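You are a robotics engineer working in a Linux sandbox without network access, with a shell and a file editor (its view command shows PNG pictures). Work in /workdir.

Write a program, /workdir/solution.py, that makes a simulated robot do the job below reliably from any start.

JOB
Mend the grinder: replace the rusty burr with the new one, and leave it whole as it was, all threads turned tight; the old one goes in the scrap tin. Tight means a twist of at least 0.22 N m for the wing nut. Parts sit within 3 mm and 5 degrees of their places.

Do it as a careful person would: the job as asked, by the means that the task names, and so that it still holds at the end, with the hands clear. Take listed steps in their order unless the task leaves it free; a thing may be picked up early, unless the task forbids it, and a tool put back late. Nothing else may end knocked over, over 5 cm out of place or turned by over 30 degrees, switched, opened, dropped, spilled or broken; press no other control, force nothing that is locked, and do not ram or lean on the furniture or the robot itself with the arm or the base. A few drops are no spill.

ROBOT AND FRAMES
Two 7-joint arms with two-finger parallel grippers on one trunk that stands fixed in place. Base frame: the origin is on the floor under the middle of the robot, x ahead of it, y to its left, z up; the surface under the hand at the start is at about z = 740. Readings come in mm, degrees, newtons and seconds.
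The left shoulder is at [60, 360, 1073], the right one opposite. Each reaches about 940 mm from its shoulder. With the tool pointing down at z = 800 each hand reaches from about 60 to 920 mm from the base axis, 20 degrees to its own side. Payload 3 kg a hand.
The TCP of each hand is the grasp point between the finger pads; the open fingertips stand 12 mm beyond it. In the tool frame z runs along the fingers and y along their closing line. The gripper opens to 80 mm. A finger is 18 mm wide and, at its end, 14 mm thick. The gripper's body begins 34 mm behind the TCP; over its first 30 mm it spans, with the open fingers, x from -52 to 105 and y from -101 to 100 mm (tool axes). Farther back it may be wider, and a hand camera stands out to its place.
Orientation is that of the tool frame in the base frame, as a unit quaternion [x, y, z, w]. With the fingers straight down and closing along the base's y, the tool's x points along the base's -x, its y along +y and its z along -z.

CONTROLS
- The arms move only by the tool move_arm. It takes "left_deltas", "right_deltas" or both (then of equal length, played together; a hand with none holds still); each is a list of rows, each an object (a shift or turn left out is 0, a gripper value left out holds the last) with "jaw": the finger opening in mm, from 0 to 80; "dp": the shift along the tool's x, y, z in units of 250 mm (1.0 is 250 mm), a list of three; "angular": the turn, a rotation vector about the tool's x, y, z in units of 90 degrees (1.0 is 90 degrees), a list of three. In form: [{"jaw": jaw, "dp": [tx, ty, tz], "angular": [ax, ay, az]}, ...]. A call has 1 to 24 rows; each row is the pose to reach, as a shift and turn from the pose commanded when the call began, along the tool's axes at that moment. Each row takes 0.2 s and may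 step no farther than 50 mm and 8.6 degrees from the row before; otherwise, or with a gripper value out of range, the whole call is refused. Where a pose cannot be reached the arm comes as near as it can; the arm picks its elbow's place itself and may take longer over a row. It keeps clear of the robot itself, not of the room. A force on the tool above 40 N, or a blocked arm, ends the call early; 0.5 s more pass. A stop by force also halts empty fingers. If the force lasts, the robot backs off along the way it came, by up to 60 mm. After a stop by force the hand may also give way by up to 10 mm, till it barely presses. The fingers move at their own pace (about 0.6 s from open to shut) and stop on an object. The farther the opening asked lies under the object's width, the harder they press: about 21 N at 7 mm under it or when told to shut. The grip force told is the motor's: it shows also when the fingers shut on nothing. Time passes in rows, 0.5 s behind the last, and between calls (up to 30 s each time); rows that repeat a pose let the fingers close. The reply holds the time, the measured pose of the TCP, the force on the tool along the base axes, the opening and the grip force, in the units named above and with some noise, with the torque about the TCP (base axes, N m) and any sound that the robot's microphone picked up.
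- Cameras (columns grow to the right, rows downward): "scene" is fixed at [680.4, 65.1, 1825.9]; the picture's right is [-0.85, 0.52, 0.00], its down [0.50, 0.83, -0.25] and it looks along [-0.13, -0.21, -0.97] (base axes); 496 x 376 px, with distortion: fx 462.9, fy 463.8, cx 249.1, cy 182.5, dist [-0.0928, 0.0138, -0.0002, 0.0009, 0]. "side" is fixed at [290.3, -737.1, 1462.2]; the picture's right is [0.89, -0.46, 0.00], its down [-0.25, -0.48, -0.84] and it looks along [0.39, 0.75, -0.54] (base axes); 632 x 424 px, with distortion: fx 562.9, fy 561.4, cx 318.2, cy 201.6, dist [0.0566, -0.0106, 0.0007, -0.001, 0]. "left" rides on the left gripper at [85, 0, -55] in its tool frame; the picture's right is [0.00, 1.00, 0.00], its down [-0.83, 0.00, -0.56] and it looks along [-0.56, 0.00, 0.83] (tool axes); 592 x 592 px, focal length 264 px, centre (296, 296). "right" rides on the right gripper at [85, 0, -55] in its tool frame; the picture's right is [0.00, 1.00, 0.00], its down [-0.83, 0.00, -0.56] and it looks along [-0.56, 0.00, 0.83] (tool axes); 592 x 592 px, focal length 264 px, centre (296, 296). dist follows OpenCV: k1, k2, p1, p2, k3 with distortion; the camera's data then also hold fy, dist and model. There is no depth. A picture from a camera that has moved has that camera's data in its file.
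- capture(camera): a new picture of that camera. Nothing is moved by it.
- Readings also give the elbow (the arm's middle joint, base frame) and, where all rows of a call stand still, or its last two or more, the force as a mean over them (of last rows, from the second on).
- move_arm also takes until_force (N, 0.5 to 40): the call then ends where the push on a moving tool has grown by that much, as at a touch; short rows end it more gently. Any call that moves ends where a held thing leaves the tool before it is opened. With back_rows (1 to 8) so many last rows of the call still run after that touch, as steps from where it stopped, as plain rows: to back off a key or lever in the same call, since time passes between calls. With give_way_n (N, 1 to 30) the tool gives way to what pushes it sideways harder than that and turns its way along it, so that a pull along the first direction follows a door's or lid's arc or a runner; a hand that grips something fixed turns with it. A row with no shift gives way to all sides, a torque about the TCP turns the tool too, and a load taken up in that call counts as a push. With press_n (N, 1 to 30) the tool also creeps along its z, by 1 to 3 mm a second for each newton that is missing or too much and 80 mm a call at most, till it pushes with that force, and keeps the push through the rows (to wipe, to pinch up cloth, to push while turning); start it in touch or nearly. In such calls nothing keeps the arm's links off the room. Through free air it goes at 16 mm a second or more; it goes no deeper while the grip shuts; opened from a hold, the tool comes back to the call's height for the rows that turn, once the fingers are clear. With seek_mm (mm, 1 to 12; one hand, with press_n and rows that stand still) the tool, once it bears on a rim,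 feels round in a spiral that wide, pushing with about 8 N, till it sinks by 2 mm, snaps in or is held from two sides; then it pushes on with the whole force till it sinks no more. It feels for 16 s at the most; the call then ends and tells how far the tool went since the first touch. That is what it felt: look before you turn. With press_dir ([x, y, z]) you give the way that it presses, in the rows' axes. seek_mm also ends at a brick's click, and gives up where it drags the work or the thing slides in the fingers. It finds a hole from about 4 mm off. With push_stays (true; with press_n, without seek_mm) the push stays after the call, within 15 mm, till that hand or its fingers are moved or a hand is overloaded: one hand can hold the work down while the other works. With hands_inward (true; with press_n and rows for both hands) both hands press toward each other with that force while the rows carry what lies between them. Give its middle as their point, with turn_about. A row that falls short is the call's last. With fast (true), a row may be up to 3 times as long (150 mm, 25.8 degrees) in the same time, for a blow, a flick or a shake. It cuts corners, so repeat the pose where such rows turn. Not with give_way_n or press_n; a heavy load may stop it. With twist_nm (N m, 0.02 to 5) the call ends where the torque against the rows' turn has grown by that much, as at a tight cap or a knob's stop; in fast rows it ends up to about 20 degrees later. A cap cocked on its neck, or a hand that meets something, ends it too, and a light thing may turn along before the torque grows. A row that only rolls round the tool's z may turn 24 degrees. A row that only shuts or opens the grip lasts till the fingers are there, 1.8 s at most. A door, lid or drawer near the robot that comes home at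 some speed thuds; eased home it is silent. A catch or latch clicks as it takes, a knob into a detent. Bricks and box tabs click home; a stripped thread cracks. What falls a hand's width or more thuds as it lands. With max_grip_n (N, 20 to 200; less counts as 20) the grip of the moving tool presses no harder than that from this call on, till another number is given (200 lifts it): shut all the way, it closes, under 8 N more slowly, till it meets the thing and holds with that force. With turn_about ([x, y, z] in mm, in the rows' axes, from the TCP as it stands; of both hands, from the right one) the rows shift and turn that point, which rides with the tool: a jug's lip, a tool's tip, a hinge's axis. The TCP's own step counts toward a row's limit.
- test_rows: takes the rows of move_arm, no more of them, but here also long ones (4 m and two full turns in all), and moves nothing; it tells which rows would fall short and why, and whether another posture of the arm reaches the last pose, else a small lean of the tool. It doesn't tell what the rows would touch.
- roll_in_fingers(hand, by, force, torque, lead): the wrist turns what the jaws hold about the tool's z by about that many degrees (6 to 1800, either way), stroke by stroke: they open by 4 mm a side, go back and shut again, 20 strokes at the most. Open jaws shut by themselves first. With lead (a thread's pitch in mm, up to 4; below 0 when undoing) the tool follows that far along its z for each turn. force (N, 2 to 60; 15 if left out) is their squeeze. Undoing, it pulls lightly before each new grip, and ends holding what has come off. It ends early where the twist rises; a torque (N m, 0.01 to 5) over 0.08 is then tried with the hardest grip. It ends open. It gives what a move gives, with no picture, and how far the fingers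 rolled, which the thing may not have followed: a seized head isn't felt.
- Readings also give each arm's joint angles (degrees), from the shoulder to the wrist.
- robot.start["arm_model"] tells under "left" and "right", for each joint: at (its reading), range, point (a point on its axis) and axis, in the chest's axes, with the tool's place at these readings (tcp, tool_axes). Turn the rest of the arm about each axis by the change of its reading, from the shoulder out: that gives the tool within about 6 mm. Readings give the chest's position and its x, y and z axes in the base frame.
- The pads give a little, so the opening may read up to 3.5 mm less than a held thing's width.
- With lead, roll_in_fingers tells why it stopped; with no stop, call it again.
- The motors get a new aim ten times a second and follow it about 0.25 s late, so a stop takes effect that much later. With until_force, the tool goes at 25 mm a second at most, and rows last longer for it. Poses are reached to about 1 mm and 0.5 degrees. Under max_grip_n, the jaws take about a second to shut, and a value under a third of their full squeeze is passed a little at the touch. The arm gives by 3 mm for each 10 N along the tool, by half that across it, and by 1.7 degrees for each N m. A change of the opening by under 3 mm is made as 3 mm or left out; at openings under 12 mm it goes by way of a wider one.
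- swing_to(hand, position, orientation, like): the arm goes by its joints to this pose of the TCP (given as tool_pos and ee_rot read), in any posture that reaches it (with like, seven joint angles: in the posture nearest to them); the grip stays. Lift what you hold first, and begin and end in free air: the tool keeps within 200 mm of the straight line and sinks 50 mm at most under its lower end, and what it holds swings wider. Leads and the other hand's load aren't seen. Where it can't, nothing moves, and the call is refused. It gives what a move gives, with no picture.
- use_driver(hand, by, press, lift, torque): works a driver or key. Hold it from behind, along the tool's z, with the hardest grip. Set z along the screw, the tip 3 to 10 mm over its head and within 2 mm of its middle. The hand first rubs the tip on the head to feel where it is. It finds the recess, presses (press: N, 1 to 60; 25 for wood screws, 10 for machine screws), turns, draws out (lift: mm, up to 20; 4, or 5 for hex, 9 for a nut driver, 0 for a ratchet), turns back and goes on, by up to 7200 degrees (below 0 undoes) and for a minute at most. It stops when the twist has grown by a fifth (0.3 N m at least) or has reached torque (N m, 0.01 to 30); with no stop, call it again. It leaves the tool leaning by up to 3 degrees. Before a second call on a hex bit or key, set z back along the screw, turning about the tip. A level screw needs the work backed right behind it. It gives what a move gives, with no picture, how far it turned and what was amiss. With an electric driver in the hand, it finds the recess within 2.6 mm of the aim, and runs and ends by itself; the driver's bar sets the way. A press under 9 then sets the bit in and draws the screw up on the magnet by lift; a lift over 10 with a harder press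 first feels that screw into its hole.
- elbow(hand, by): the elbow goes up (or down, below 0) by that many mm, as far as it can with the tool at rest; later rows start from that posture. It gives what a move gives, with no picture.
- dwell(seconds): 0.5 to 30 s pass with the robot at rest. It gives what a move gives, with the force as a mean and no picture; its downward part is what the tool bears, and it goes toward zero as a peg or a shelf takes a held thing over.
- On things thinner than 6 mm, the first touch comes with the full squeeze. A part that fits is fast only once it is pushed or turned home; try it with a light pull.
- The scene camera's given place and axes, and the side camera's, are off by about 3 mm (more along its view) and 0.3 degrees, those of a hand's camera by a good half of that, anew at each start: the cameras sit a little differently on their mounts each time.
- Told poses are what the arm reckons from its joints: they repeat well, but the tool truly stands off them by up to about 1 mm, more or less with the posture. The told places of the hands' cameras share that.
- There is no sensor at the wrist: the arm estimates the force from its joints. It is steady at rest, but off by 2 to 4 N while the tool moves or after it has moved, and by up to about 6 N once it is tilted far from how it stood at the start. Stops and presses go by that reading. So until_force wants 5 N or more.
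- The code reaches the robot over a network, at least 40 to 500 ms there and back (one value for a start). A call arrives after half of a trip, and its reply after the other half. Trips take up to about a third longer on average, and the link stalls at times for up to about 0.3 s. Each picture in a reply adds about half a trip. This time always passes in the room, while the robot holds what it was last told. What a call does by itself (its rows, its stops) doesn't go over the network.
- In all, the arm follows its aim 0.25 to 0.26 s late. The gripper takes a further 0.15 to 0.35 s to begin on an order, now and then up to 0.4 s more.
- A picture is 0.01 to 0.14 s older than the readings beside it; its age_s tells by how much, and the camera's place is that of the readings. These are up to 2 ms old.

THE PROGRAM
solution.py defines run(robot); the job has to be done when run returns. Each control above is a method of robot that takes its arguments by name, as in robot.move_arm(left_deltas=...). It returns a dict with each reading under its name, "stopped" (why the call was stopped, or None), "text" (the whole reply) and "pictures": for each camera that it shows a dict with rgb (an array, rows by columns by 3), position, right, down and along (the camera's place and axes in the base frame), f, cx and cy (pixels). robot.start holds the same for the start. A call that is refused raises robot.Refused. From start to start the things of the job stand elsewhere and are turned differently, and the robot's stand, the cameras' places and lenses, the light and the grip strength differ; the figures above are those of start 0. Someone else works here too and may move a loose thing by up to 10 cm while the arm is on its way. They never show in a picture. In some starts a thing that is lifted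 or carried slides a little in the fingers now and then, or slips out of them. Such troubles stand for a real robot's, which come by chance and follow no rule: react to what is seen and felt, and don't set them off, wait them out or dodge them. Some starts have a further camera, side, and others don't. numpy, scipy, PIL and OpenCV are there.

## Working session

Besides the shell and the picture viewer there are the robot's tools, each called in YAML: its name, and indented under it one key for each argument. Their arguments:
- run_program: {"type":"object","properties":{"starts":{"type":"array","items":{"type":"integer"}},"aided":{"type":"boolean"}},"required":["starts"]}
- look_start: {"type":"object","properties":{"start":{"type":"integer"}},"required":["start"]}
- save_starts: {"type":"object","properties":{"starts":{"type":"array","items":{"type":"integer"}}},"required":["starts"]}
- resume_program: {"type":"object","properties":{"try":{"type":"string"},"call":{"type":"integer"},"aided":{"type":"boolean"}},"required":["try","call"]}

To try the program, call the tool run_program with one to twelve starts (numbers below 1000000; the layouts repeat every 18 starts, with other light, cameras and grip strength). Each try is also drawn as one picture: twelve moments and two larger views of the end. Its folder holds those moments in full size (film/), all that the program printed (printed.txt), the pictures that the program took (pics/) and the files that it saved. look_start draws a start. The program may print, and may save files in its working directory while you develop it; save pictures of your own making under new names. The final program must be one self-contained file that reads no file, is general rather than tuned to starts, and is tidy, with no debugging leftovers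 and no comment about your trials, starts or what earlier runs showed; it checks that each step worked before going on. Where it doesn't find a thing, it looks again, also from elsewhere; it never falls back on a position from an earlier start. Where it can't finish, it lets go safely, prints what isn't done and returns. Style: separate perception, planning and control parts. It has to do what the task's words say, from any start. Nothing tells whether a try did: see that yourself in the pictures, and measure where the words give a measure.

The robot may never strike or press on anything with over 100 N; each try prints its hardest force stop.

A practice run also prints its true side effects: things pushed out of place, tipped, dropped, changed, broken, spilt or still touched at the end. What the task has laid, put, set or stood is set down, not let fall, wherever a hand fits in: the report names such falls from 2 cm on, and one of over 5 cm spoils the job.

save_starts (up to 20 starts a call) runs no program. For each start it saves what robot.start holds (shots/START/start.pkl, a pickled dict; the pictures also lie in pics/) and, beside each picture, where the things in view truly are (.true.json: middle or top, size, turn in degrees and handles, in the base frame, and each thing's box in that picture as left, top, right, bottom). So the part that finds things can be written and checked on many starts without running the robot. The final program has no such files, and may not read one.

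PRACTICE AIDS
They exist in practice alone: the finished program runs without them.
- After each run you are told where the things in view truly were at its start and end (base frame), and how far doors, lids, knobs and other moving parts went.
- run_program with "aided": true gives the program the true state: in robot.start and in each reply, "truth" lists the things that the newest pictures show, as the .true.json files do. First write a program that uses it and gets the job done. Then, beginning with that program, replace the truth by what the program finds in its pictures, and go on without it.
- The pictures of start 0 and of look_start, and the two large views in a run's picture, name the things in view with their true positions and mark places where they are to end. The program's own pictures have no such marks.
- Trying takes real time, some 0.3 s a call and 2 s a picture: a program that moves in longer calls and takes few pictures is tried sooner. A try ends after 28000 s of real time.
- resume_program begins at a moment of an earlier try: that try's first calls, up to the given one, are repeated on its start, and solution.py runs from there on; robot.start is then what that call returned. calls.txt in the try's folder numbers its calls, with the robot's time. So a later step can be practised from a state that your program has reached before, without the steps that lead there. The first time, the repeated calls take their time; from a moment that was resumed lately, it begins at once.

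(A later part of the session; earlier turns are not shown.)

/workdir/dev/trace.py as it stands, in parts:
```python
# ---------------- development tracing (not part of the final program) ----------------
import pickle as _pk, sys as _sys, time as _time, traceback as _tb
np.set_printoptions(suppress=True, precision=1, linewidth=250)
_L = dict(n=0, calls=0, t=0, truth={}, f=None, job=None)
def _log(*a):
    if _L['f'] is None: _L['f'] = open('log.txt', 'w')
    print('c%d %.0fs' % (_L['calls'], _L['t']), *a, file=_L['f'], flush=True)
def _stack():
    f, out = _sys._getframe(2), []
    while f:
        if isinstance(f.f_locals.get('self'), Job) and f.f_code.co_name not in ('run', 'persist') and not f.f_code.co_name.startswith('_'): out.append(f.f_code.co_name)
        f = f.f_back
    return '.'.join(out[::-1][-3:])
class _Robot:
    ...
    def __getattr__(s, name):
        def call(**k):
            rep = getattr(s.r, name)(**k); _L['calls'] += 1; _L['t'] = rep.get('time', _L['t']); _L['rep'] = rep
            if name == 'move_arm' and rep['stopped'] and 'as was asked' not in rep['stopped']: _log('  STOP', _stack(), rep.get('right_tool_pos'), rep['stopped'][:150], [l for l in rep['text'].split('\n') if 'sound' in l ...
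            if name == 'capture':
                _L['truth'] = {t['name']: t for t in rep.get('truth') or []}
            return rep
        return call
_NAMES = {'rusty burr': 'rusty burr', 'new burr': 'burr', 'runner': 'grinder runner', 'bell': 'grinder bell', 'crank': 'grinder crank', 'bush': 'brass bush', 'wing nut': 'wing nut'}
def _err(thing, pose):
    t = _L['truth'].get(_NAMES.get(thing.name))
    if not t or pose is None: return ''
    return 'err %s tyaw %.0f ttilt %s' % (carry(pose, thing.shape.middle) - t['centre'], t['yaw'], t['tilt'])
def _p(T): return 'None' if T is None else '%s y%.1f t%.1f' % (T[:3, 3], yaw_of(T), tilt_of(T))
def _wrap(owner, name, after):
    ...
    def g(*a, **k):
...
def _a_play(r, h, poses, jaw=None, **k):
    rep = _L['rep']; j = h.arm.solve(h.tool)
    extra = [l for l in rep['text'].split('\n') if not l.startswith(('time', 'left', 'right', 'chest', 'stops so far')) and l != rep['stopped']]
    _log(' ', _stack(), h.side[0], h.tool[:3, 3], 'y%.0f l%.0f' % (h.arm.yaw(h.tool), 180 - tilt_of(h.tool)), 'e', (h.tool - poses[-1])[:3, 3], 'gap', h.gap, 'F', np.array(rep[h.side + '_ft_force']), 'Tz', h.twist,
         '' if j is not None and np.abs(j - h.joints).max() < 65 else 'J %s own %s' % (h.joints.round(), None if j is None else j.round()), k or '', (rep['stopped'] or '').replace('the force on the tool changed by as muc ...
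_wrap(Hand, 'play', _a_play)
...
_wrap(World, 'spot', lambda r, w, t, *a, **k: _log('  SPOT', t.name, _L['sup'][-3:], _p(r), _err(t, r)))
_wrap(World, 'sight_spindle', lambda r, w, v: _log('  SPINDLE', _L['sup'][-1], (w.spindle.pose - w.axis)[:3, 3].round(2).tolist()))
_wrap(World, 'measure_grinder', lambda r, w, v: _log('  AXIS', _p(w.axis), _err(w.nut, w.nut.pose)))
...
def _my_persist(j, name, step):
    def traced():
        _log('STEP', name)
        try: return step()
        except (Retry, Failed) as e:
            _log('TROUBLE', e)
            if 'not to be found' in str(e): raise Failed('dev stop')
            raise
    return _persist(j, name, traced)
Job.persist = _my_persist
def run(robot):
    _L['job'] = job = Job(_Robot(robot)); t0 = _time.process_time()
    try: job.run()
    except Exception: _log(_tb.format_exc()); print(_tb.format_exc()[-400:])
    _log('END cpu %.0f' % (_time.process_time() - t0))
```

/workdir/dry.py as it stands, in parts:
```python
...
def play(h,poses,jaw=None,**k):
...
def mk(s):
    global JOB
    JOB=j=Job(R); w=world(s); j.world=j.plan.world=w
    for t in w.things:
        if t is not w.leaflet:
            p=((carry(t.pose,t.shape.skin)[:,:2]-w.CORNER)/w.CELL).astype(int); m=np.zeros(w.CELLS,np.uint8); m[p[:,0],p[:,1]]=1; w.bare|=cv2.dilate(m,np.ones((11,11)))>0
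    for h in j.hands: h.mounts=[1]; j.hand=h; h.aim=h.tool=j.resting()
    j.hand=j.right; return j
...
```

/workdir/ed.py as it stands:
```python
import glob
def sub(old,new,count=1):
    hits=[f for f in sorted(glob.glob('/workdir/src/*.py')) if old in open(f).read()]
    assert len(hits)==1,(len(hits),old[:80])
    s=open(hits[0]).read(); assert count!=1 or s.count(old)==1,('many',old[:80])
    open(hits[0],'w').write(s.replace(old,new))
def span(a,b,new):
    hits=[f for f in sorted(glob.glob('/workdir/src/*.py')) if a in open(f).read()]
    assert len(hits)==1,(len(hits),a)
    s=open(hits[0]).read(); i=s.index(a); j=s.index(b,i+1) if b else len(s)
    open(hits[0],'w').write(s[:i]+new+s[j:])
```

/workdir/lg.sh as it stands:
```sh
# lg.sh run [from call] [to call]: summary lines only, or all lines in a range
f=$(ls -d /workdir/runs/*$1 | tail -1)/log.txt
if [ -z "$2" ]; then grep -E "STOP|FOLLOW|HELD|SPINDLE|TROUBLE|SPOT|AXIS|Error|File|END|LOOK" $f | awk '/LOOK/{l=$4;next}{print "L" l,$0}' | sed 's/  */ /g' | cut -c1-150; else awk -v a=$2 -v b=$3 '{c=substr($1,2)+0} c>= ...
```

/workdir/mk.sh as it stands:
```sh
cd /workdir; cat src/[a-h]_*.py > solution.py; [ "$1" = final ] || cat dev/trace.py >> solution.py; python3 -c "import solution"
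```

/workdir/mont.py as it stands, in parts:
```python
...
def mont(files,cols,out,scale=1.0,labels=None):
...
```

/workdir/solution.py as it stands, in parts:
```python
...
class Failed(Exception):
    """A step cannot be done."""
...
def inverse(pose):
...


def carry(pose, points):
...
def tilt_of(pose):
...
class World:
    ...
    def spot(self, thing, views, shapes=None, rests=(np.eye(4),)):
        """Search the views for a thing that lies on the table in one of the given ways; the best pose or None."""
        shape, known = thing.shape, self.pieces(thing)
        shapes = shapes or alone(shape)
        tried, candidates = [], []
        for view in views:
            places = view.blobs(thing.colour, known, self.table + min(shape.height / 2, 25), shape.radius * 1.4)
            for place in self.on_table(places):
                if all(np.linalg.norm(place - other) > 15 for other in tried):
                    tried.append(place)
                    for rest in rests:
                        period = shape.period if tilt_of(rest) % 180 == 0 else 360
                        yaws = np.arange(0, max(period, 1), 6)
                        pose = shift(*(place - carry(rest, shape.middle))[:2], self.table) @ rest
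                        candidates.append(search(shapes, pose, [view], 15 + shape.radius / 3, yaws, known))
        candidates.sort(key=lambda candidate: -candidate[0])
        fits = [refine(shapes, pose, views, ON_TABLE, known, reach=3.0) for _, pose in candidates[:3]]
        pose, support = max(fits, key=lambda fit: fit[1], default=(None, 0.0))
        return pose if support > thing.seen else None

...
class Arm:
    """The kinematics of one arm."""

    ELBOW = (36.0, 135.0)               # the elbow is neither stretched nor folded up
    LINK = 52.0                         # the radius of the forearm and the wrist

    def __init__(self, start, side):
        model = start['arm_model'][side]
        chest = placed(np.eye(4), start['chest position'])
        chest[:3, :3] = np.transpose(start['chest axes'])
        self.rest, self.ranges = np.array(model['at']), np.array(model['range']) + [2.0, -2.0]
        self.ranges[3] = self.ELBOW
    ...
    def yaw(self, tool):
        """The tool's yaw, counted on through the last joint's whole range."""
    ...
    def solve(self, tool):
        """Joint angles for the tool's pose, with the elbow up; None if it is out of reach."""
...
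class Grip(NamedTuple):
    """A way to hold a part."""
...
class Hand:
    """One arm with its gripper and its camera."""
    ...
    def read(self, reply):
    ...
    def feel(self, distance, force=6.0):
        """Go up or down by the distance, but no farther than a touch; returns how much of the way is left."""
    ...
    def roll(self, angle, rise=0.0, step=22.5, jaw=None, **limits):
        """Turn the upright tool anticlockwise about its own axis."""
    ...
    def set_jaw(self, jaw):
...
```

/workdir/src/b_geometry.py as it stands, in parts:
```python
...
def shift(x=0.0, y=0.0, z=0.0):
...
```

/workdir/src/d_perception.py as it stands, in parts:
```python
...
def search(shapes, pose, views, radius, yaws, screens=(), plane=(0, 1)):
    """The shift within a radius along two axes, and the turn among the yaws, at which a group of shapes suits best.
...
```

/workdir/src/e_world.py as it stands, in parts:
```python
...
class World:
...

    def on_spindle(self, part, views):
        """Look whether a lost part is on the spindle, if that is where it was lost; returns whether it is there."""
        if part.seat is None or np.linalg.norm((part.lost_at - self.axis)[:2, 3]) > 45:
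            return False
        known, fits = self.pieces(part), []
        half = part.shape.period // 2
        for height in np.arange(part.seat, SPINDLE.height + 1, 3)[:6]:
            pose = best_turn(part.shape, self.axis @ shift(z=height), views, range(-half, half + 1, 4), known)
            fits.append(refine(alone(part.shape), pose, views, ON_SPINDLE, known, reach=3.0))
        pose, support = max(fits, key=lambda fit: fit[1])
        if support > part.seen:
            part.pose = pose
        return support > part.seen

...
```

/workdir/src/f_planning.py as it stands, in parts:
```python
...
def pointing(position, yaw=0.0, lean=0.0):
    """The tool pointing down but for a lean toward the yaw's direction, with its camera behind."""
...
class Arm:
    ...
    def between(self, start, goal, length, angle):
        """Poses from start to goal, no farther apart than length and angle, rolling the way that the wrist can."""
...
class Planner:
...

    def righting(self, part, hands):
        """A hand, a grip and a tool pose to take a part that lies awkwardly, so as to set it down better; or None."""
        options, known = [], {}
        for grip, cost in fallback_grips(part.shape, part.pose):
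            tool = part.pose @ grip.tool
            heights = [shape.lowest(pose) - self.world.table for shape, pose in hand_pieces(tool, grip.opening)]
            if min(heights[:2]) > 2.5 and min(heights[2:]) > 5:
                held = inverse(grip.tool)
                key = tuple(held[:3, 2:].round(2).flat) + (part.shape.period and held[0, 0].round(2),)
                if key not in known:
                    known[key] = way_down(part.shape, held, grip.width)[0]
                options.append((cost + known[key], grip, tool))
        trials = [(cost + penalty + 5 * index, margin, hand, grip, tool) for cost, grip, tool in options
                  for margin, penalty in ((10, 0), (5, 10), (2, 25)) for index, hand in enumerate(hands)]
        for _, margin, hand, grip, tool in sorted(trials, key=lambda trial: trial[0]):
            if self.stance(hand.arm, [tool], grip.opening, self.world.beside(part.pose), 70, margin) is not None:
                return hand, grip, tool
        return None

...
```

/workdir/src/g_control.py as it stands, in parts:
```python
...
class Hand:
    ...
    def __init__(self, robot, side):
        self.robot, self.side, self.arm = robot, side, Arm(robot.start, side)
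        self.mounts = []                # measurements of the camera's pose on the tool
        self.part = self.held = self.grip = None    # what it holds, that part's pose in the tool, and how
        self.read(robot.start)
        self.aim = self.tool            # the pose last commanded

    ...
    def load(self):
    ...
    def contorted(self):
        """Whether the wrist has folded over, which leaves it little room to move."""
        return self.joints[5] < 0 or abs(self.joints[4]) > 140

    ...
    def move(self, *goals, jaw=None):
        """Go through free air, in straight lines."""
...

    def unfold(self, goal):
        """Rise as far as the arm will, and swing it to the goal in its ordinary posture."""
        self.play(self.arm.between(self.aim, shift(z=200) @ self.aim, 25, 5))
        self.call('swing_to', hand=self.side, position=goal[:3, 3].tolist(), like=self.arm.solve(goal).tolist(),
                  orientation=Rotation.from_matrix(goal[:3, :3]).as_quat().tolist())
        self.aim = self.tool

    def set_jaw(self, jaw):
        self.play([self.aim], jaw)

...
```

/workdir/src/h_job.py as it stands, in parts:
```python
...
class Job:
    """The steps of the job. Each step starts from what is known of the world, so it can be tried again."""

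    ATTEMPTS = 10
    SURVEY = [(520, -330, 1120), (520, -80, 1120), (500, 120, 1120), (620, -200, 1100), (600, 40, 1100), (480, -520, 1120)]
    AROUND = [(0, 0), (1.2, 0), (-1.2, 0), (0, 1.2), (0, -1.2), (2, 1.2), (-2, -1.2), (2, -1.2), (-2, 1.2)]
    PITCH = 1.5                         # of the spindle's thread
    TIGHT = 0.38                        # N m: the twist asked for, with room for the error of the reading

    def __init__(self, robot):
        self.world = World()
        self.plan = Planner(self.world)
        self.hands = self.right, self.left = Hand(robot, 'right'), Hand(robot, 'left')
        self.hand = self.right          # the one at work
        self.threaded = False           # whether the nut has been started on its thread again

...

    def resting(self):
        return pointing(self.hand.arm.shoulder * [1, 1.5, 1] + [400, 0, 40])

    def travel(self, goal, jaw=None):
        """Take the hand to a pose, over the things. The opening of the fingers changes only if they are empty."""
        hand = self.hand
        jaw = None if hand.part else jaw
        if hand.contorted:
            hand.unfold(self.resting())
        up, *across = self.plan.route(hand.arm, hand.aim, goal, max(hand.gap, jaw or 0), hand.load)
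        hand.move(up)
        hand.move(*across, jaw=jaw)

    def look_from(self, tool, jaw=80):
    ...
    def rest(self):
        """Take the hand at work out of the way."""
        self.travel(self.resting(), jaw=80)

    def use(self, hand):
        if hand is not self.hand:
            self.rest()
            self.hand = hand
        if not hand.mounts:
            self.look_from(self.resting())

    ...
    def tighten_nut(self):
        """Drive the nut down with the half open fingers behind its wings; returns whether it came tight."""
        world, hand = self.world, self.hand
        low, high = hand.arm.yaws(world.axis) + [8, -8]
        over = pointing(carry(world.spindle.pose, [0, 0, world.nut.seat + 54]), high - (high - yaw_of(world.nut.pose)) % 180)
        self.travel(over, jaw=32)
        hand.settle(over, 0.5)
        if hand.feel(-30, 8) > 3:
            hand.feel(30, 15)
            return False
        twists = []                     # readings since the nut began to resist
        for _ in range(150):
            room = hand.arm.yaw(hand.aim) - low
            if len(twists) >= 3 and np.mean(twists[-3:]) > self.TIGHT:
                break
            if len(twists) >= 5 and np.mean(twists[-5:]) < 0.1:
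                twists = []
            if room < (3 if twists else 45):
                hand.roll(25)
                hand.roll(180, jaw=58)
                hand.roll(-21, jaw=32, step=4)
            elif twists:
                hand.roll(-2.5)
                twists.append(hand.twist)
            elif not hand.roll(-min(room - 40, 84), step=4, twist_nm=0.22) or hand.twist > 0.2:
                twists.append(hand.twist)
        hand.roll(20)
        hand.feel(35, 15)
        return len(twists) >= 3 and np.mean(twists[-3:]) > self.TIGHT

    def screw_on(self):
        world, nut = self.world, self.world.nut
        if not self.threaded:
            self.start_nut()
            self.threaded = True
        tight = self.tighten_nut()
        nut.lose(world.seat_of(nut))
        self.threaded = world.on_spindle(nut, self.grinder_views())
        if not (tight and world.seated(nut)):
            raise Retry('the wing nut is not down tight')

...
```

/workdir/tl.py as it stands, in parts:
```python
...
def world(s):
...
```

```bash
cd /workdir; python3 - <<'E'
from ed import *
sub("ELBOW = (36.0, 135.0) ","ELBOW = (36.0, 152.0) ")
s=open('dev/trace.py').read()
s=s.replace('''            rep = getattr(s.r, name)(**k); _L['calls'] += 1''','''            if name == 'move_arm': k = _maybe_drop(k)
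            rep = getattr(s.r, name)(**k); _L['calls'] += 1''')
s=s.replace('''_NAMES = {''','''_DROP = dict(left={}, at=None, rng=None)
def _maybe_drop(k):
    """Practice only: open the fingers in mid carry so as to rehearse the recovery."""
    h = _L['job'].hand; key = h.side + '_deltas'; D = _DROP
    if not _CFG.get('drop') or not h.part or key not in k or len(k) > 1: return k
    name = (_L['step'], h.part.name)
    if name not in D['left']:
        if D['rng'] is None: D['rng'] = np.random.default_rng(int(abs(_L['job'].world.axis[0, 3] * 1000)) + _CFG.get('seed', 0))
        D['left'][name] = D['rng'].uniform(0, 420) if D['rng'].random() < _CFG['drop'] else None
    if D['left'][name] is None or not any(w in _stack() for w in ('travel', 'line_up')): return k
    rows = k[key]; P = np.array([[0, 0, 0]] + [r['dp'] for r in rows]) * 250; run = np.cumsum(np.linalg.norm(np.diff(P, axis=0), axis=1))
    if run[-1] < D['left'][name]: D['left'][name] -= run[-1]; return k
    i = min(int(np.searchsorted(run, D['left'][name])), 16); D['left'][name] = None
    rows = [dict(r) for r in rows[:i + 4]]; i = min(i, len(rows) - 1)
    rows[i]['jaw'] = min(80., h.gap + 25); rows += [dict(dp=rows[-1]['dp'], angular=rows[-1]['angular']) for _ in range(4)]; rows[-1]['jaw'] = 0.
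    _log('  DROP', h.part.name); return {key: rows}
_NAMES = {''')
s=s.replace("'' if j is not None and np.abs(j - h.joints).max() < 65 else 'J %s own %s' % (h.joints.round(), None if j is None else j.round())","'J%s' % ','.join('%.0f' % a for a in h.joints)")
s=s.replace("rep = _L['rep']; j = h.arm.solve(h.tool)","rep = _L['rep']")
s=s.replace('''_wrap(World, 'sight_spindle\'''','''_wrap(World, 'locate', lambda r, w, t, v, p: _log('  LOCATE', t.name, r, max(_L['sup'][-20:]), p[:2].round(), _p(t.pose), _err(t, t.pose)))
_wrap(World, 'on_spindle', lambda r, w, t, v: r and _log('  ONSPINDLE', t.name, r, _p(t.pose), _err(t, t.pose)))
_wrap(World, 'candidates', lambda r, w, t, v, p, *a: t.lost_at is not None and _log('  CAND', t.name, len(p), ['%.2f %s t%.0f' % (s, carry(q, t.shape.middle)[:2].round(), tilt_of(q)) for s, q in r[:2]], _tru(t)))
_wrap(View, 'ripple', lambda r, *a: _log('  RIPPLE %.3f' % r))
_wrap(Planner, 'righting', lambda r, pl, t, hs: _log('  RIGHTING', t.name, r and (r[0].side, r[1].width, 'l%.0f' % (180 - tilt_of(r[2])), inverse(r[1].tool)[:3, 3].round())))
def _tru(thing):
    t = _L['truth'].get(_NAMES.get(thing.name)); return t and 'truth %s t%s' % (np.round(t['centre']), t['tilt'])
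_wrap(World, 'sight_spindle\'''')
s=s.replace('''        _log('STEP', name)
''','''        _log('STEP', name); _L['step'] = name
        _pk.dump(dict(poses={t.name: (t.pose, t.lost_at) for t in j.world.things}, axis=j.world.axis, table=j.world.table, bare=np.packbits(j.world.bare), step=name, threaded=j.threaded, side=j.hand.side,
                      hands=[(h.mounts, h.part and h.part.name, h.held, h.grip and tuple(h.grip), h.aim) for h in j.hands]), open('s%04d.pkl' % _L['calls'], 'wb'))
''')
s=s.replace('''            if 'not to be found' in str(e): raise Failed('dev stop')
            raise
''','''            if 'not to be found' in str(e): raise Failed('dev stop')
            raise
        except Exception: _log(_tb.format_exc()); raise
''')
s=s.replace('''    try: job.run()''','''    if _CFG.get('state'):
        import base64, zlib
        S = _pk.loads(zlib.decompress(base64.b64decode(_CFG['state']))); w = job.world; by = {t.name: t for t in w.things}
        for n, (a, b) in S['poses'].items(): by[n].pose, by[n].lost_at = a, b
        w.axis, w.table, w.bare = S['axis'], S['table'], np.unpackbits(S['bare']).reshape(w.CELLS) > 0; job.threaded = S['threaded']; job.hand = getattr(job, S['side'])
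        for h, (m, p, held, grip, aim) in zip(job.hands, S['hands']): h.mounts, h.part, h.held, h.grip, h.aim = m, by.get(p), held, grip and Grip(*grip), aim
        steps = job.steps(); i = [n for n, _ in steps].index(S['step']); job.steps = lambda: steps[i:i + _CFG.get('steps', 99)]
    try: job.run()''')
s=s.replace("import pickle as _pk,","_CFG = __CFG__\nimport pickle as _pk,")
s=s.replace("if isinstance(f.f_locals.get('self'), Job) and f.f_code.co_name not in ('run', 'persist') and not f.f_code.co_name.startswith('_')","if isinstance(f.f_locals.get('self'), Job) and f.f_code.co_name not in ('run', 'persist') and f.f_code.co_name[0] not in '_<'")
open('dev/trace.py','w').write(s)
open('mk.py','w').write('''# mk.py final | [drop=0.5] [seed=1] [from=RUN:CALL] [steps=N]
import sys,glob,base64,zlib,subprocess
s=''.join(open(f).read() for f in sorted(glob.glob('/workdir/src/[a-h]_*.py')))
if sys.argv[1:]!=['final']:
    cfg={}
    for a in sys.argv[1:]:
        k,v=a.split('=')
        if k=='from':
            r,c=v.split(':'); cfg['state']=base64.b64encode(zlib.compress(open(sorted(glob.glob(f'/workdir/runs/*{r}'))[-1]+f'/s{int(c):04d}.pkl','rb').read())).decode()
        else: cfg[k]=eval(v)
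    s+=open('/workdir/dev/trace.py').read().replace('__CFG__',repr(cfg))
open('/workdir/solution.py','w').write(s)
subprocess.run(['python3','-c','import solution'],cwd='/workdir')
''')
open('mk.sh','w').write('python3 /workdir/mk.py "$@"\n')
s=open('lg.sh').read().replace('STOP|FOLLOW','STOP|DROP|LOCATE|CAND|RIPPLE|RIGHTING|FOLLOW')
open('lg.sh','w').write(s)
E
(python3 dry.py 2 6 8  > o1.txt 2>&1 &) ; python3 dry.py 12 16 17 > o2.txt 2>&1; sleep 5; cat o1.txt o2.txt | sed 's/wing :r0 //;s/bush:r0 //g;s/crank:r0 //g;s/runne:r0 //g' | cut -c1-330; sh mk.sh
```

```text
2 ->570,60 ->570,-340 ->707,-383 bell:r45 ->450,-60 ->610,-520 rusty:r56 ->bell noIK [ 456. -269.  991.] y85 l32 rusty:l0 ->scra new b:r0 ->bell new b:r56 bell:r45 46s
6 ->630,20 ->490,-60 ->654,-428 bell:r45 ->510,140 ->530,-540 rusty:r56 ->bell rusty:l0 ->scra new b:r0 ->bell new b:r56 bell:r45 44s
12 ->490,-60 ->590,-400 ->550,67 bell:r45 ->450,100 ->710,-520 rusty:r56 ->bell rusty:l0 ->scra new b:r0 ->bell new b:r56 bell:r45 46s
16 ->570,-440 ->670,-480 ->506,52 bell:r45 ->570,120 ->530,-600 rusty:r56 ->bell rusty:r0 ->scra new b:r0 ->bell new b:r56 bell:r45 39s
17 ->590,-400 ->510,-20 ->662,-556 bell:r45 ->510,160 ->510,-600 rusty:r56 ->bell rusty:r0 ->scra new b:r0 ->bell new b:r56 bell:r45 41s
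```

run_program:
  starts: [5,9]
  aided: true

```text
start 5: the program ran to its end; ended at 1145 s after 509 calls; force stops 0; side effects: none; picture: runs/017_start5/film.png
truly, at the start (base frame, mm): burr middle [787.0, -152.0, 746.0], turned 124.0 degrees; grinder runner middle [670.0, -140.0, 861.0], turned -90.0 degrees; grinder bell middle [670.0, -140.0, 841.0], turned -90.0 degrees; grinder crank middle [670.0, -173.0, 916.0], turned -90.0 degrees; brass bush middle [670.0, -140.0, 909.0], turned -90.0 degrees; wing nut middle [670.0, -140.0, 924.0], turned -90.0 degrees; scrap tin top [746.0, 172.0, 744.0], turned -128.0 degrees
truly, at the end (base frame, mm): burr middle [670.0, -140.0, 811.0], turned 96.0 degrees; grinder runner middle [670.0, -139.0, 861.0], turned -90.0 degrees; grinder bell middle [670.0, -140.0, 841.0], turned -91.0 degrees; grinder crank middle [670.0, -172.0, 916.0], turned -91.0 degrees; brass bush middle [671.0, -140.0, 909.0], turned -91.0 degrees; wing nut middle [670.0, -140.0, 924.0], turned 19.0 degrees; rusty burr middle [747.0, 171.0, 750.0], turned -51.0 degrees; scrap tin top [746.0, 172.0, 744.0], turned -128.0 degrees; folded teal t-shirt middle [522.0, 755.0, 771.0], turned -89.0 degrees; folded teal t-shirt middle [525.0, 759.0, 750.0], turned -91.0 degrees
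Done: the new burr is fitted, the nut is tight and the rusty burr is in the tin.

start 9: the program ran to its end; ended at 1282 s after 578 calls; force stops 0; side effects: none; picture: runs/017_start9/film.png
truly, at the start (base frame, mm): burr middle [748.0, 0.0, 746.0], turned -33.0 degrees; grinder runner middle [770.0, -140.0, 861.0], turned -90.0 degrees; grinder bell middle [770.0, -140.0, 841.0], turned -90.0 degrees; grinder crank middle [770.0, -173.0, 916.0], turned -90.0 degrees; brass bush middle [770.0, -140.0, 909.0], turned -90.0 degrees; wing nut middle [770.0, -140.0, 924.0], turned -90.0 degrees; scrap tin top [759.0, 181.0, 744.0], turned -80.0 degrees
truly, at the end (base frame, mm): burr middle [770.0, -140.0, 811.0], turned -47.0 degrees; grinder runner middle [770.0, -139.0, 861.0], turned -90.0 degrees; grinder bell middle [771.0, -139.0, 841.0], turned -98.0 degrees; grinder crank middle [770.0, -172.0, 916.0], turned -91.0 degrees; brass bush middle [771.0, -139.0, 909.0], turned -91.0 degrees; wing nut middle [770.0, -140.0, 924.0], turned -61.0 degrees; rusty burr middle [759.0, 182.0, 750.0], turned -49.0 degrees; scrap tin top [759.0, 181.0, 744.0], turned -80.0 degrees; folded teal t-shirt middle [622.0, 755.0, 771.0], turned -89.0 degrees
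fit the runner: the runner is not where it was
Done: the new burr is fitted, the nut is tight and the rusty burr is in the tin.
```

```bash
cd /workdir; for s in 5 9; do n=$(grep -c . runs/017_start$s/log.txt); grep -E "STEP screw|STEP check" runs/017_start$s/log.txt; grep tighten_nut runs/017_start$s/log.txt | awk '{for(i=1;i<=NF;i++){if($i=="Tz")t=$(i+1); if($i~/^y-?[0-9]/)y=$i}; printf "%s:%s%s ", y,t,($0~/twist|torque/ && $0~/row/?"!":"")}'; echo; done; grep -A14 "STEP screw" runs/017_start5/log.txt | tail -3 | cut -c1-170; sh lg.sh 017_start5 | tail -14; grep -v "^\(fit\|Done\)" runs/017_start5/printed.txt | head
```

```text
c377 794s STEP screw the wing nut tight
c499 1113s STEP check the work
y184:0.06 y184:0.12 y100:0.11 y16:0.16 y-49:0.09 y-24:0.09 y156:-0.01 y135:-0.03 y51:0.0 y-33:0.14 y-49:0.05 y-24:0.02 y156:0.02 y135:0.03 y135:0.03! y99:0.16! y96:0.18 y94:0.17 y91:0.14 y89:0.15 y86:0.15 y84:0.15 y81:0.15 y79:0.12 y76:0.12 y74:0.11 y71:0.11 y69:0.1 y66:0.06 y-18:0.19 y-49:0.03 y-24:0.1 y156:0.05 y135:0.04 y51:0.04 y-33:0.13 y-49:0.1 y-24:0.07 y156:0.03 y135:0.07 y51:0.04 y-33:-0.01 y-49:0.1 y-24:0.01 y156:0.02 y135:-0.02 y135:-0.02! y77:0.17! y74:0.11 y71:0.13 y69:0.07 y66:0.06 y64:0.04 y-20:0.05 y-49:0.02 y-24:0.05 y156:0.09 y135:0.09 y51:0.03 y-33:0.07 y-50:0.05 y-24:-0.02 y156:-0.03 y135:0.04 y51:-0.01 y-33:0.04 y-49:0.05 y-24:0.0 y156:0.11 y135:0.11 y51:0.0 y-33:0.13 y-49:0.06 y-24:0.05 y156:-0.04 y135:0.12 y51:0.03 y51:0.03! y-16:0.32! y-19:0.03 y-22:-0.04 y-24:-0.06 y-27:0.0 y-27:0.0! y-28:0.81! y-29:0.83 y-32:0.93 y-14:0.22 y-14:0.03 
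c394 850s STEP screw the wing nut tight
c568 1249s STEP check the work
y179:-0.28 y179:-0.25 y179:-0.23 y179:-0.23! y147:0.12! y144:-0.04 y142:-0.11 y139:-0.17 y137:-0.15 y53:-0.13 y-31:-0.1 y-52:-0.15 y-27:-0.17 y153:-0.4 y132:-0.35 y132:-0.35! y123:-0.03! y120:-0.13 y118:-0.32 y115:-0.06 y113:-0.12 y29:-0.13 y-52:-0.28 y-27:-0.27 y153:-0.19 y132:-0.12 y49:-0.16 y-36:-0.15 y-52:-0.05 y-27:-0.2 y153:-0.07 y132:-0.23 y132:-0.23! y121:-0.1! y119:0.01 y116:-0.18 y114:-0.23 y111:-0.35 y111:-0.35! y107:0.06! y105:-0.04 y102:-0.03 y100:-0.19 y97:-0.22 y97:-0.22! y76:-0.06! y74:-0.06 y71:-0.03 y69:0.02 y66:-0.24 y-17:-0.23 y-17:-0.23! y-30:-0.05! y-33:0.05 y-35:0.04 y-38:-0.06 y-40:-0.12 y-52:-0.15 y-27:-0.03 y153:-0.15 y132:-0.1 y48:-0.19 y-36:-0.17 y-52:-0.32 y-27:-0.29 y153:-0.13 y132:-0.07 y132:-0.07! y95:-0.1! y93:-0.04 y90:-0.18 y88:-0.26 y85:-0.27 y85:-0.27! y78:-0.11! y76:-0.25 y74:-0.1 y71:-0.12 y68:0.07 y-16:-0.25 y-16:-0.25! y-36:-0.14! y-39:-0.23 y-41:-0.11 y-43:-0.08 y-46:-0.17 y-52:-0.17 y-27:-0.29 y153:0.04 y132:-0.12 y132:-0.12! y76:-0.08! y74:-0.09 y71:0.03 y69:0.02 y66:-0.21 y-18:0.03 y-52:-0.11 y-26:-0.32 y154:-0.27 y132:-0.02 y49:-0.26 y49:-0.26! y43:-0.21! y40:-0.14 y38:-0.04 y36:-0.29 y33:-0.06 y-51:-0.11 y-26:-0.07 y154:-0.3 y133:-0.24 y49:-0.25 y49:-0.25! y-18:-0.23! y-21:-0.2 y-23:-0.04 y-26:-0.12 y-28:-0.1 y-52:-0.06 y-27:-0.12 y153:-0.16 y132:0.03 y48:-0.07 y-36:0.0 y-52:-0.27 y-27:-0.13 y153:-0.24 y132:-0.3 y132:-0.3! y128:-0.09! y125:-0.1 y123:-0.17 y120:-0.2 y118:-0.2 y118:-0.2! y86:0.06! y83:-0.03 y81:-0.07 y78:-0.11 y76:-0.01 y76:-0.01! y75:-0.24! y73:-0.19 y70:-0.06 y68:0.34 y66:0.7 y64:0.65 y82:-0.11 y82:-0.27 
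c387 814s   start_nut.fetch.take r [569.9  59.  830.8] y91 l0 e [ 0.5 -0.5 -0.9] gap 45.2 F [ 1.4  0.  -1.6] Tz 0.03 J-90,-63,117,97,63,62,-84 {'until_force': 14}  
c388 816s   line_up.look_from.travel r [569.9  58.9 886.6] y91 l0 e [ 0.5 -0.6 -0.4] gap 45.2 F [-0.8  0.1 -1.3] Tz 0.03 J-88,-59,113,98,59,66,-83   
c390 823s   line_up.look_from.travel r [ 656.4 -119.1  955.8] y214 l0 e [ 0.5 -0.2 -0.2] gap 45.2 F [ 0.  -0.6 -1.2] Tz -0.04 J-119,-31,135,104,26,56,-208   
L67 c393 824s SPINDLE 0.67 [0.02, -0.1, 0.46]
L67 c393 824s HELD wing nut [0.69, 0.69] [-0.2 -0.1 0. ] [-0.2 -1.4 -0.2] err [-0.8 -0.4 -0.4] tyaw -55 ttilt 0
L68 c395 827s HELD wing nut [0.68, 0.68] [-0.2 -0.1 0.1] [-0.2 -1.8 -0.2] err [-0.7 0.3 -0.2] tyaw -55 ttilt 1
L69 c406 849s FOLLOW wing nut True 0.75 [ 669.9 -140.2 920. ] y-176.3 t0.0 err [-0.1 -0.2 -0.1] tyaw 4 ttilt 0
L69 c422 912s STOP screw_on.tighten_nut [669.8, -139.2, 938.0] stopped in row 10 (right hand): the torque grew by the amount asked; the commanded pose
L69 c453 992s STOP screw_on.tighten_nut [669.9, -139.3, 938.0] stopped in row 16 (right hand): the torque grew by the amount asked; the commanded pose
L69 c483 1089s STOP screw_on.tighten_nut [670.3, -139.5, 938.1] stopped in row 18 (right hand): the torque grew by the amount asked; the commanded pos
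L69 c488 1095s STOP screw_on.tighten_nut [670.4, -139.5, 938.5] stopped in row 2 (right hand): the torque grew by the amount asked; the commanded pose
L72 c499 1113s ONSPINDLE wing nut True [ 669.9 -139.6 913.3] y-161.2 t0.3 err [-0.1 0.4 0.2] tyaw 19 ttilt 0
L75 c508 1135s FOLLOW bell True 0.79 [ 669.6 -139.7 801. ] y112.2 t0.0 err [-0.4 0.3 1. ] tyaw -91 ttilt 0
L75 c508 1135s FOLLOW crank True 0.69 [ 670.2 -138.8 893. ] y-90.7 t0.0 err [-0.2 0.4 1.5] tyaw -91 ttilt 1
L75 c508 1135s FOLLOW bush True 0.71 [ 670.6 -139. 905.8] y89.7 t0.0 err [-0.4 1. 0.8] tyaw -91 ttilt 0
L75 c508 1135s FOLLOW wing nut True 0.7 [ 669.8 -139.5 913.4] y-161.3 t0.0 err [-0.2 0.5 0.3] tyaw 19 ttilt 0
L75 c509 1145s END cpu 130
```

View /workdir/runs/017_start5/film.png

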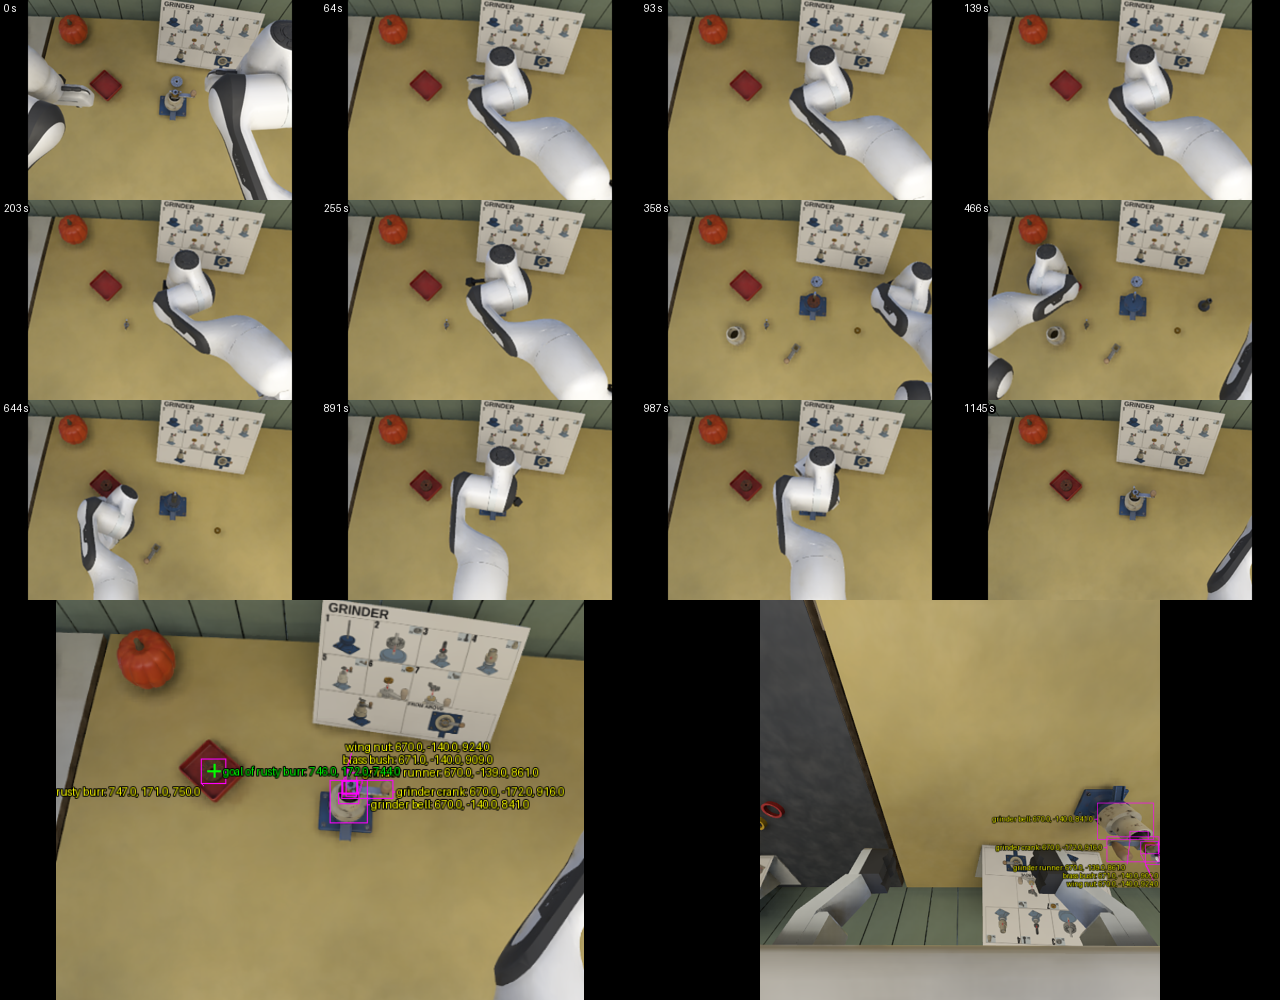

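```bash
cd /workdir; sh lg.sh 017_start5 482 492 | cut -c1-175; python3 - <<'E'
import re,numpy as np
for s in (5,9):
    out=[];last=None
    for l in open(f'runs/017_start{s}/log.txt'):
        if 'STEP' in l: out.append('\n'+l.split('STEP')[1].strip()[:22]+':'); last=None
        m=re.search(r' r \[.* l(\d+) .* J(\S+)',l)
        if m:
            J=np.array(m[2].split(','),int)
            if last is None or np.abs(J-last)[:3].max()>25: out.append(f'({J[0]},{J[1]},{J[2]})'); last=J
    print(' '.join(out))
E
```

```text
c482 1083s screw_on.tighten_nut r [ 669.8 -139.5 938.3] y51 l0 e [-0.1 -0.2 0.3] gap 32.3 F [-1.1 2.3 1.4] Tz 0.03 J-107,-47,116,101,48,64,-58 {'twist_nm': 0.22} 
c483 1089s STOP screw_on.tighten_nut [670.3, -139.5, 938.1] stopped in row 18 (right hand): the torque grew by the amount asked; the commanded pose is now the measured one []
c483 1089s screw_on.tighten_nut r [ 670.3 -139.5 938.1] y-16 l0 e [ 0.4 -0.2 0.1] gap 26.6 F [-0.8 1.1 0.4] Tz 0.32 J-104,-55,108,100,56,70,4 {'twist_nm': 0.22} row 18 the tor
c484 1090s screw_on.tighten_nut r [ 670.3 -139.5 938.1] y-19 l0 e [0. 0. 0.] gap 31.5 F [-1.1 0.8 -0.9] Tz 0.03 J-104,-55,108,100,56,70,7 
c485 1091s screw_on.tighten_nut r [ 670.3 -139.5 938.2] y-22 l0 e [0. 0. 0.1] gap 31.9 F [-1.2 0.5 -0.4] Tz -0.04 J-104,-55,107,100,57,70,10 
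c486 1093s screw_on.tighten_nut r [ 670.5 -139.5 938.2] y-24 l0 e [0.2 0. 0.1] gap 32.3 F [-1.3 -0.6 -0.1] Tz -0.06 J-104,-56,107,100,57,70,12 
c487 1094s screw_on.tighten_nut r [ 670.4 -139.6 938.3] y-27 l0 e [ 0.1 -0.1 0.2] gap 32.3 F [-1.2 0.6 -0.4] Tz 0.0 J-103,-56,107,100,57,71,15 
c488 1095s STOP screw_on.tighten_nut [670.4, -139.5, 938.5] stopped in row 2 (right hand): the torque grew by the amount asked; the commanded pose is now the measured one []
c488 1095s screw_on.tighten_nut r [ 670.4 -139.5 938.5] y-28 l0 e [0.1 0. 0.4] gap 30.8 F [-1.2 0.1 -0.5] Tz 0.81 J-103,-56,107,100,57,71,16 {'twist_nm': 0.22} row 2 the torqu
c489 1096s screw_on.tighten_nut r [ 670.5 -139.5 938.5] y-29 l0 e [0.1 0. 0. ] gap 29.3 F [-3. 1. 0.5] Tz 0.83 J-103,-56,107,100,58,71,17 
c490 1097s screw_on.tighten_nut r [ 670.5 -139.5 938.5] y-32 l0 e [0.1 0. 0. ] gap 29.3 F [ 0.4 -0.2 -3.1] Tz 0.93 J-103,-56,106,100,58,71,19 
c491 1099s screw_on.tighten_nut r [ 670.6 -139.6 938.3] y-14 l0 e [ 0.2 -0.1 -0.2] gap 32.7 F [0.2 1.8 1. ] Tz 0.22 J-104,-54,108,100,56,70,2 
c492 1102s screw_on.tighten_nut r [ 670.3 -140.1 973.5] y-14 l0 e [-0.1 -0.6 0. ] gap 32.7 F [ 0. 2. -0.7] Tz 0.03 J-103,-52,106,99,53,72,3 {'until_force': 15} 

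find the things: (3,-17,1) (26,18,25) 
measure the grinder: (13,24,7) (-11,28,35) 
take off the wing nut: (-11,27,35) (18,45,23) 
take off the bush: (16,37,26) (-12,26,12) 
take off the crank: (-14,1,17) (8,27,12) 
take off the bell: (-15,6,49) (-27,42,43) (5,55,46) 
take off the runner: (3,49,48) (4,26,17) 
put the rusty burr in : (-11,27,2) (-30,53,44) (0,57,50) (-83,-34,50) 
fit the new burr: (-143,-69,135) (-92,-52,130) (-136,-50,127) 
fit the runner: (-134,-52,128) (-128,-58,93) (-96,-53,96) 
fit the bell: (-102,-52,131) (-128,-46,119) 
fit the crank: (-125,-48,120) (-76,-50,113) (-105,-74,93) 
fit the bush: (-100,-72,90) (-110,-64,117) (-93,-52,86) 
screw the wing nut tig: (-90,-63,117) (-119,-31,135) (-102,-59,104) (-124,-30,138) (-103,-56,107) (-121,-34,135) (-104,-55,108) (-120,-34,134) (-103,-57,106) (-120,-34,134) (-103,-56,107) (-120,-35,134) (-104,-55,108) 
check the work: (-112,-36,123) 
set down what is held: 
let go: 
withdraw: (-90,-41,55)

find the things: (3,-17,0) (27,19,25) 
measure the grinder: (13,42,5) (-5,48,34) 
take off the wing nut: (-5,47,34) 
take off the bush: (-20,18,24) (-2,46,29) 
take off the crank: (-17,6,31) (12,43,8) 
take off the bell: (-16,22,48) (-31,56,53) (-5,64,56) 
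take off the runner: (-7,60,58) (-1,47,27) 
put the rusty burr in : (-23,35,13) (-31,70,54) (-142,37,128) 
fit the new burr: (-132,-68,141) (-99,-50,137) (-145,-59,130) 
fit the runner: (-141,-60,130) 
fit the runner: (-126,-64,92) (-152,-73,108) (-119,-60,104) 
fit the bell: (-107,-54,132) 
fit the crank: (-128,-52,121) (-91,-59,115) (-128,-76,100) 
fit the bush: (-122,-74,98) (-86,-50,92) (-132,-66,118) 
screw the wing nut tig: (-126,-61,115) (-143,-49,146) (-123,-68,108) (-135,-50,136) (-123,-68,109) 
check the work: (-127,-58,119) 
set down what is held: 
let go: 
withdraw: (-102,-54,60)
```

```bash
cd /workdir; sh mk.sh final; cat >> solution.py <<'E'

def run(robot):
    h = Hand(robot, 'right'); out = []
    def rec(tag):
        rep = robot.capture(camera='right'); t = [x for x in rep['truth'] if x['name'] == 'wing nut']
        print(tag, '%.1f' % h.arm.yaw(h.tool), 'gap', h.gap, 'Tz', h.twist, 'nut', t and (t[0]['yaw'], t[0]['centre'][2]), [l for l in LAST[0].split('\n') if 'heard' in l])
    LAST = ['']
    c = h.call
    def call(control, **a):
        rep = getattr(robot, control)(**a); h.read(rep); LAST[0] = rep['text']; return rep['stopped']
    h.call = call
    h.roll(-60, step=4); rec('a')
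    for i in range(14):
        h.roll(-3); rec(i)
    h.roll(45); h.feel(-8); h.set_jaw(0); rec('hub')
    for i in range(9):
        h.roll(-5); rec(i)
E
```

```text
(no output)
```

resume_program:
  try: "017_start5"
  call: 482
  aided: true

```text
start 5: the program ran to its end; ended at 1125 s after 52 calls; force stops 0; side effects: pm nut is still touched; picture: runs/018_start5/film.png
truly, at the start (base frame, mm): burr middle [787.0, -152.0, 746.0], turned 124.0 degrees; grinder runner middle [670.0, -140.0, 861.0], turned -90.0 degrees; grinder bell middle [670.0, -140.0, 841.0], turned -90.0 degrees; grinder crank middle [670.0, -173.0, 916.0], turned -90.0 degrees; brass bush middle [670.0, -140.0, 909.0], turned -90.0 degrees; wing nut middle [670.0, -140.0, 924.0], turned -90.0 degrees; scrap tin top [746.0, 172.0, 744.0], turned -128.0 degrees
truly, at the end (base frame, mm): burr middle [670.0, -140.0, 811.0], turned 96.0 degrees; grinder runner middle [670.0, -139.0, 861.0], turned -90.0 degrees; grinder bell middle [670.0, -140.0, 841.0], turned -91.0 degrees; grinder crank middle [670.0, -172.0, 916.0], turned -91.0 degrees; brass bush middle [671.0, -140.0, 909.0], turned -91.0 degrees; wing nut middle [670.0, -140.0, 924.0], turned -2.0 degrees; rusty burr middle [747.0, 171.0, 750.0], turned -51.0 degrees; scrap tin top [746.0, 172.0, 744.0], turned -128.0 degrees; grinder leaflet middle [962.0, -268.0, 873.0], turned -95.0 degrees; scrap tin middle [746.0, 172.0, 752.0], turned -128.0 degrees; folded teal t-shirt middle [522.0, 755.0, 771.0], turned -89.0 degrees; folded teal t-shirt middle [525.0, 759.0, 750.0], turned -91.0 degrees
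a -8.9 gap 32.3 Tz 0.1 nut (43.0, 924.0) []
0 -11.8 gap 32.3 Tz 0.14 nut (40.0, 924.0) []
1 -15.1 gap 30.4 Tz 0.2 nut (35.0, 924.0) []
2 -17.7 gap 30.4 Tz 0.32 nut (33.0, 924.0) []
3 -20.4 gap 30.4 Tz 0.44 nut (31.0, 924.0) []
4 -23.4 gap 30.4 Tz 0.54 nut (28.0, 924.0) []
5 -26.3 gap 30.4 Tz 0.63 nut (25.0, 924.0) []
6 -29.0 gap 30.8 Tz 0.8 nut (23.0, 924.0) []
7 -31.7 gap 30.8 Tz 0.93 nut (20.0, 924.0) []
8 -34.8 gap 31.2 Tz 0.89 nut (17.0, 924.0) []
9 -37.4 gap 31.2 Tz 1.13 nut (15.0, 924.0) []
10 -40.3 gap 31.5 Tz 1.14 nut (13.0, 924.0) []
11 -43.1 gap 32.3 Tz 1.3 nut (11.0, 924.0) []
12 -46.7 gap 33.8 Tz 1.0 nut (8.0, 924.0) []
13 -48.9 gap 34.6 Tz 1.53 nut (7.0, 924.0) []
hub -6.4 gap 19.8 Tz -0.05 nut (7.0, 924.0) []
0 -11.1 gap 19.8 Tz 0.22 nut (7.0, 924.0) []
1 -15.7 gap 20.1 Tz 0.12 nut (7.0, 924.0) []
2 -20.9 gap 20.1 Tz 0.1 nut (7.0, 924.0) []
3 -26.3 gap 20.1 Tz 0.2 nut (7.0, 924.0) []
4 -30.7 gap 20.1 Tz 0.52 nut (7.0, 924.0) []
5 -33.8 gap 20.9 Tz 1.46 nut (6.0, 924.0) []
6 -38.5 gap 23.2 Tz 1.56 nut (4.0, 924.0) []
7 -43.4 gap 23.9 Tz 1.71 nut (1.0, 924.0) []
8 -48.1 gap 25.1 Tz 1.96 nut (-2.0, 924.0) []
```

```bash
cd /workdir; python3 - <<'E'
from ed import *
span('''        twists = []                     # readings since''','''    def screw_on(self):''','''        slack, twists = [hand.twist], [0.0, 0.0]        # readings with the fingers off the wings, and the twists above them
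        for _ in range(100):
            room = hand.arm.yaw(hand.aim) - low
            if min(twists[-2:]) > self.TIGHT:
                break
            if room < 12:
                hand.roll(25)
                hand.roll(180, jaw=58)
                hand.roll(-21, jaw=32, step=4)
                slack.append(hand.twist)
            else:
                hand.roll(-min(room, 4 if twists[-1] > self.TIGHT / 2 else 84), step=4, twist_nm=0.4)
                twists.append(hand.twist - np.median(slack))
        hand.roll(20)
        hand.feel(35, 15)
        return min(twists[-2:]) > self.TIGHT

''')
sub("TIGHT = 0.38                        # N m: the twist asked for, with room for the error of the reading","TIGHT = 0.55                        # N m: the 0.22 asked for, and room for the error of the reading")
sub('''        """Whether the wrist has folded over, which leaves it little room to move."""
        return self.joints[5] < 0 or abs(self.joints[4]) > 140''','''        """Whether the wrist has folded over or, with nothing held, the upper arm is twisted; either cramps the arm."""
        return self.joints[5] < 0 or abs(self.joints[4]) > 140 or abs(self.joints[2]) > 80 and not self.part''')
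span('''    def unfold(self, goal):''','''    def set_jaw(''','''    def unfold(self):
        """Swing the arm, high over the table, into its ordinary posture."""
        self.play(self.arm.between(self.aim, shift(z=max(0, self.home[2, 3] - self.aim[2, 3])) @ self.aim, 25, 5))
        self.call('swing_to', hand=self.side, position=self.home[:3, 3].tolist(), like=self.arm.solve(self.home).tolist(),
                  orientation=Rotation.from_matrix(self.home[:3, :3]).as_quat().tolist())
        self.aim = self.tool

''')
sub('''        self.mounts = []   ''','''        self.home = pointing(self.arm.shoulder * [1, 1.65, 1] + [560, 0, 10])
        self.mounts = []   ''')
span('''    def resting(self):''','''    def travel(''','')
sub("hand.unfold(self.resting())","hand.unfold()")
sub("self.travel(self.resting(), jaw=80)","self.travel(self.hand.home, jaw=80)")
sub("self.look_from(self.resting())","self.look_from(hand.home)")
E
sed -i 's/j.resting()/h.home/' dry.py
python3 - <<'E'
import os; os.chdir('/workdir')
from tl import *
ST=pickle.load(open('shots/0/start.pkl','rb'))
class R: start=ST
for s in ('left','right'):
    h=Hand(R,s); print(h.home[:3,3],h.arm.solve(h.home))
ims=[cv2.imread(f) for f in sorted(glob.glob('shots/*/pics/*side.png'))[:3]]
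mont(ims,3,'v/a.png',0.8)
E
```

```text
[ 620.1   594.16 1083.  ] [-22.69   9.69   0.   104.26   0.01  66.04 -22.69]
[ 620.1  -593.83 1083.  ] [-22.66   9.68   0.   104.3   -0.    66.02 -22.67]
```

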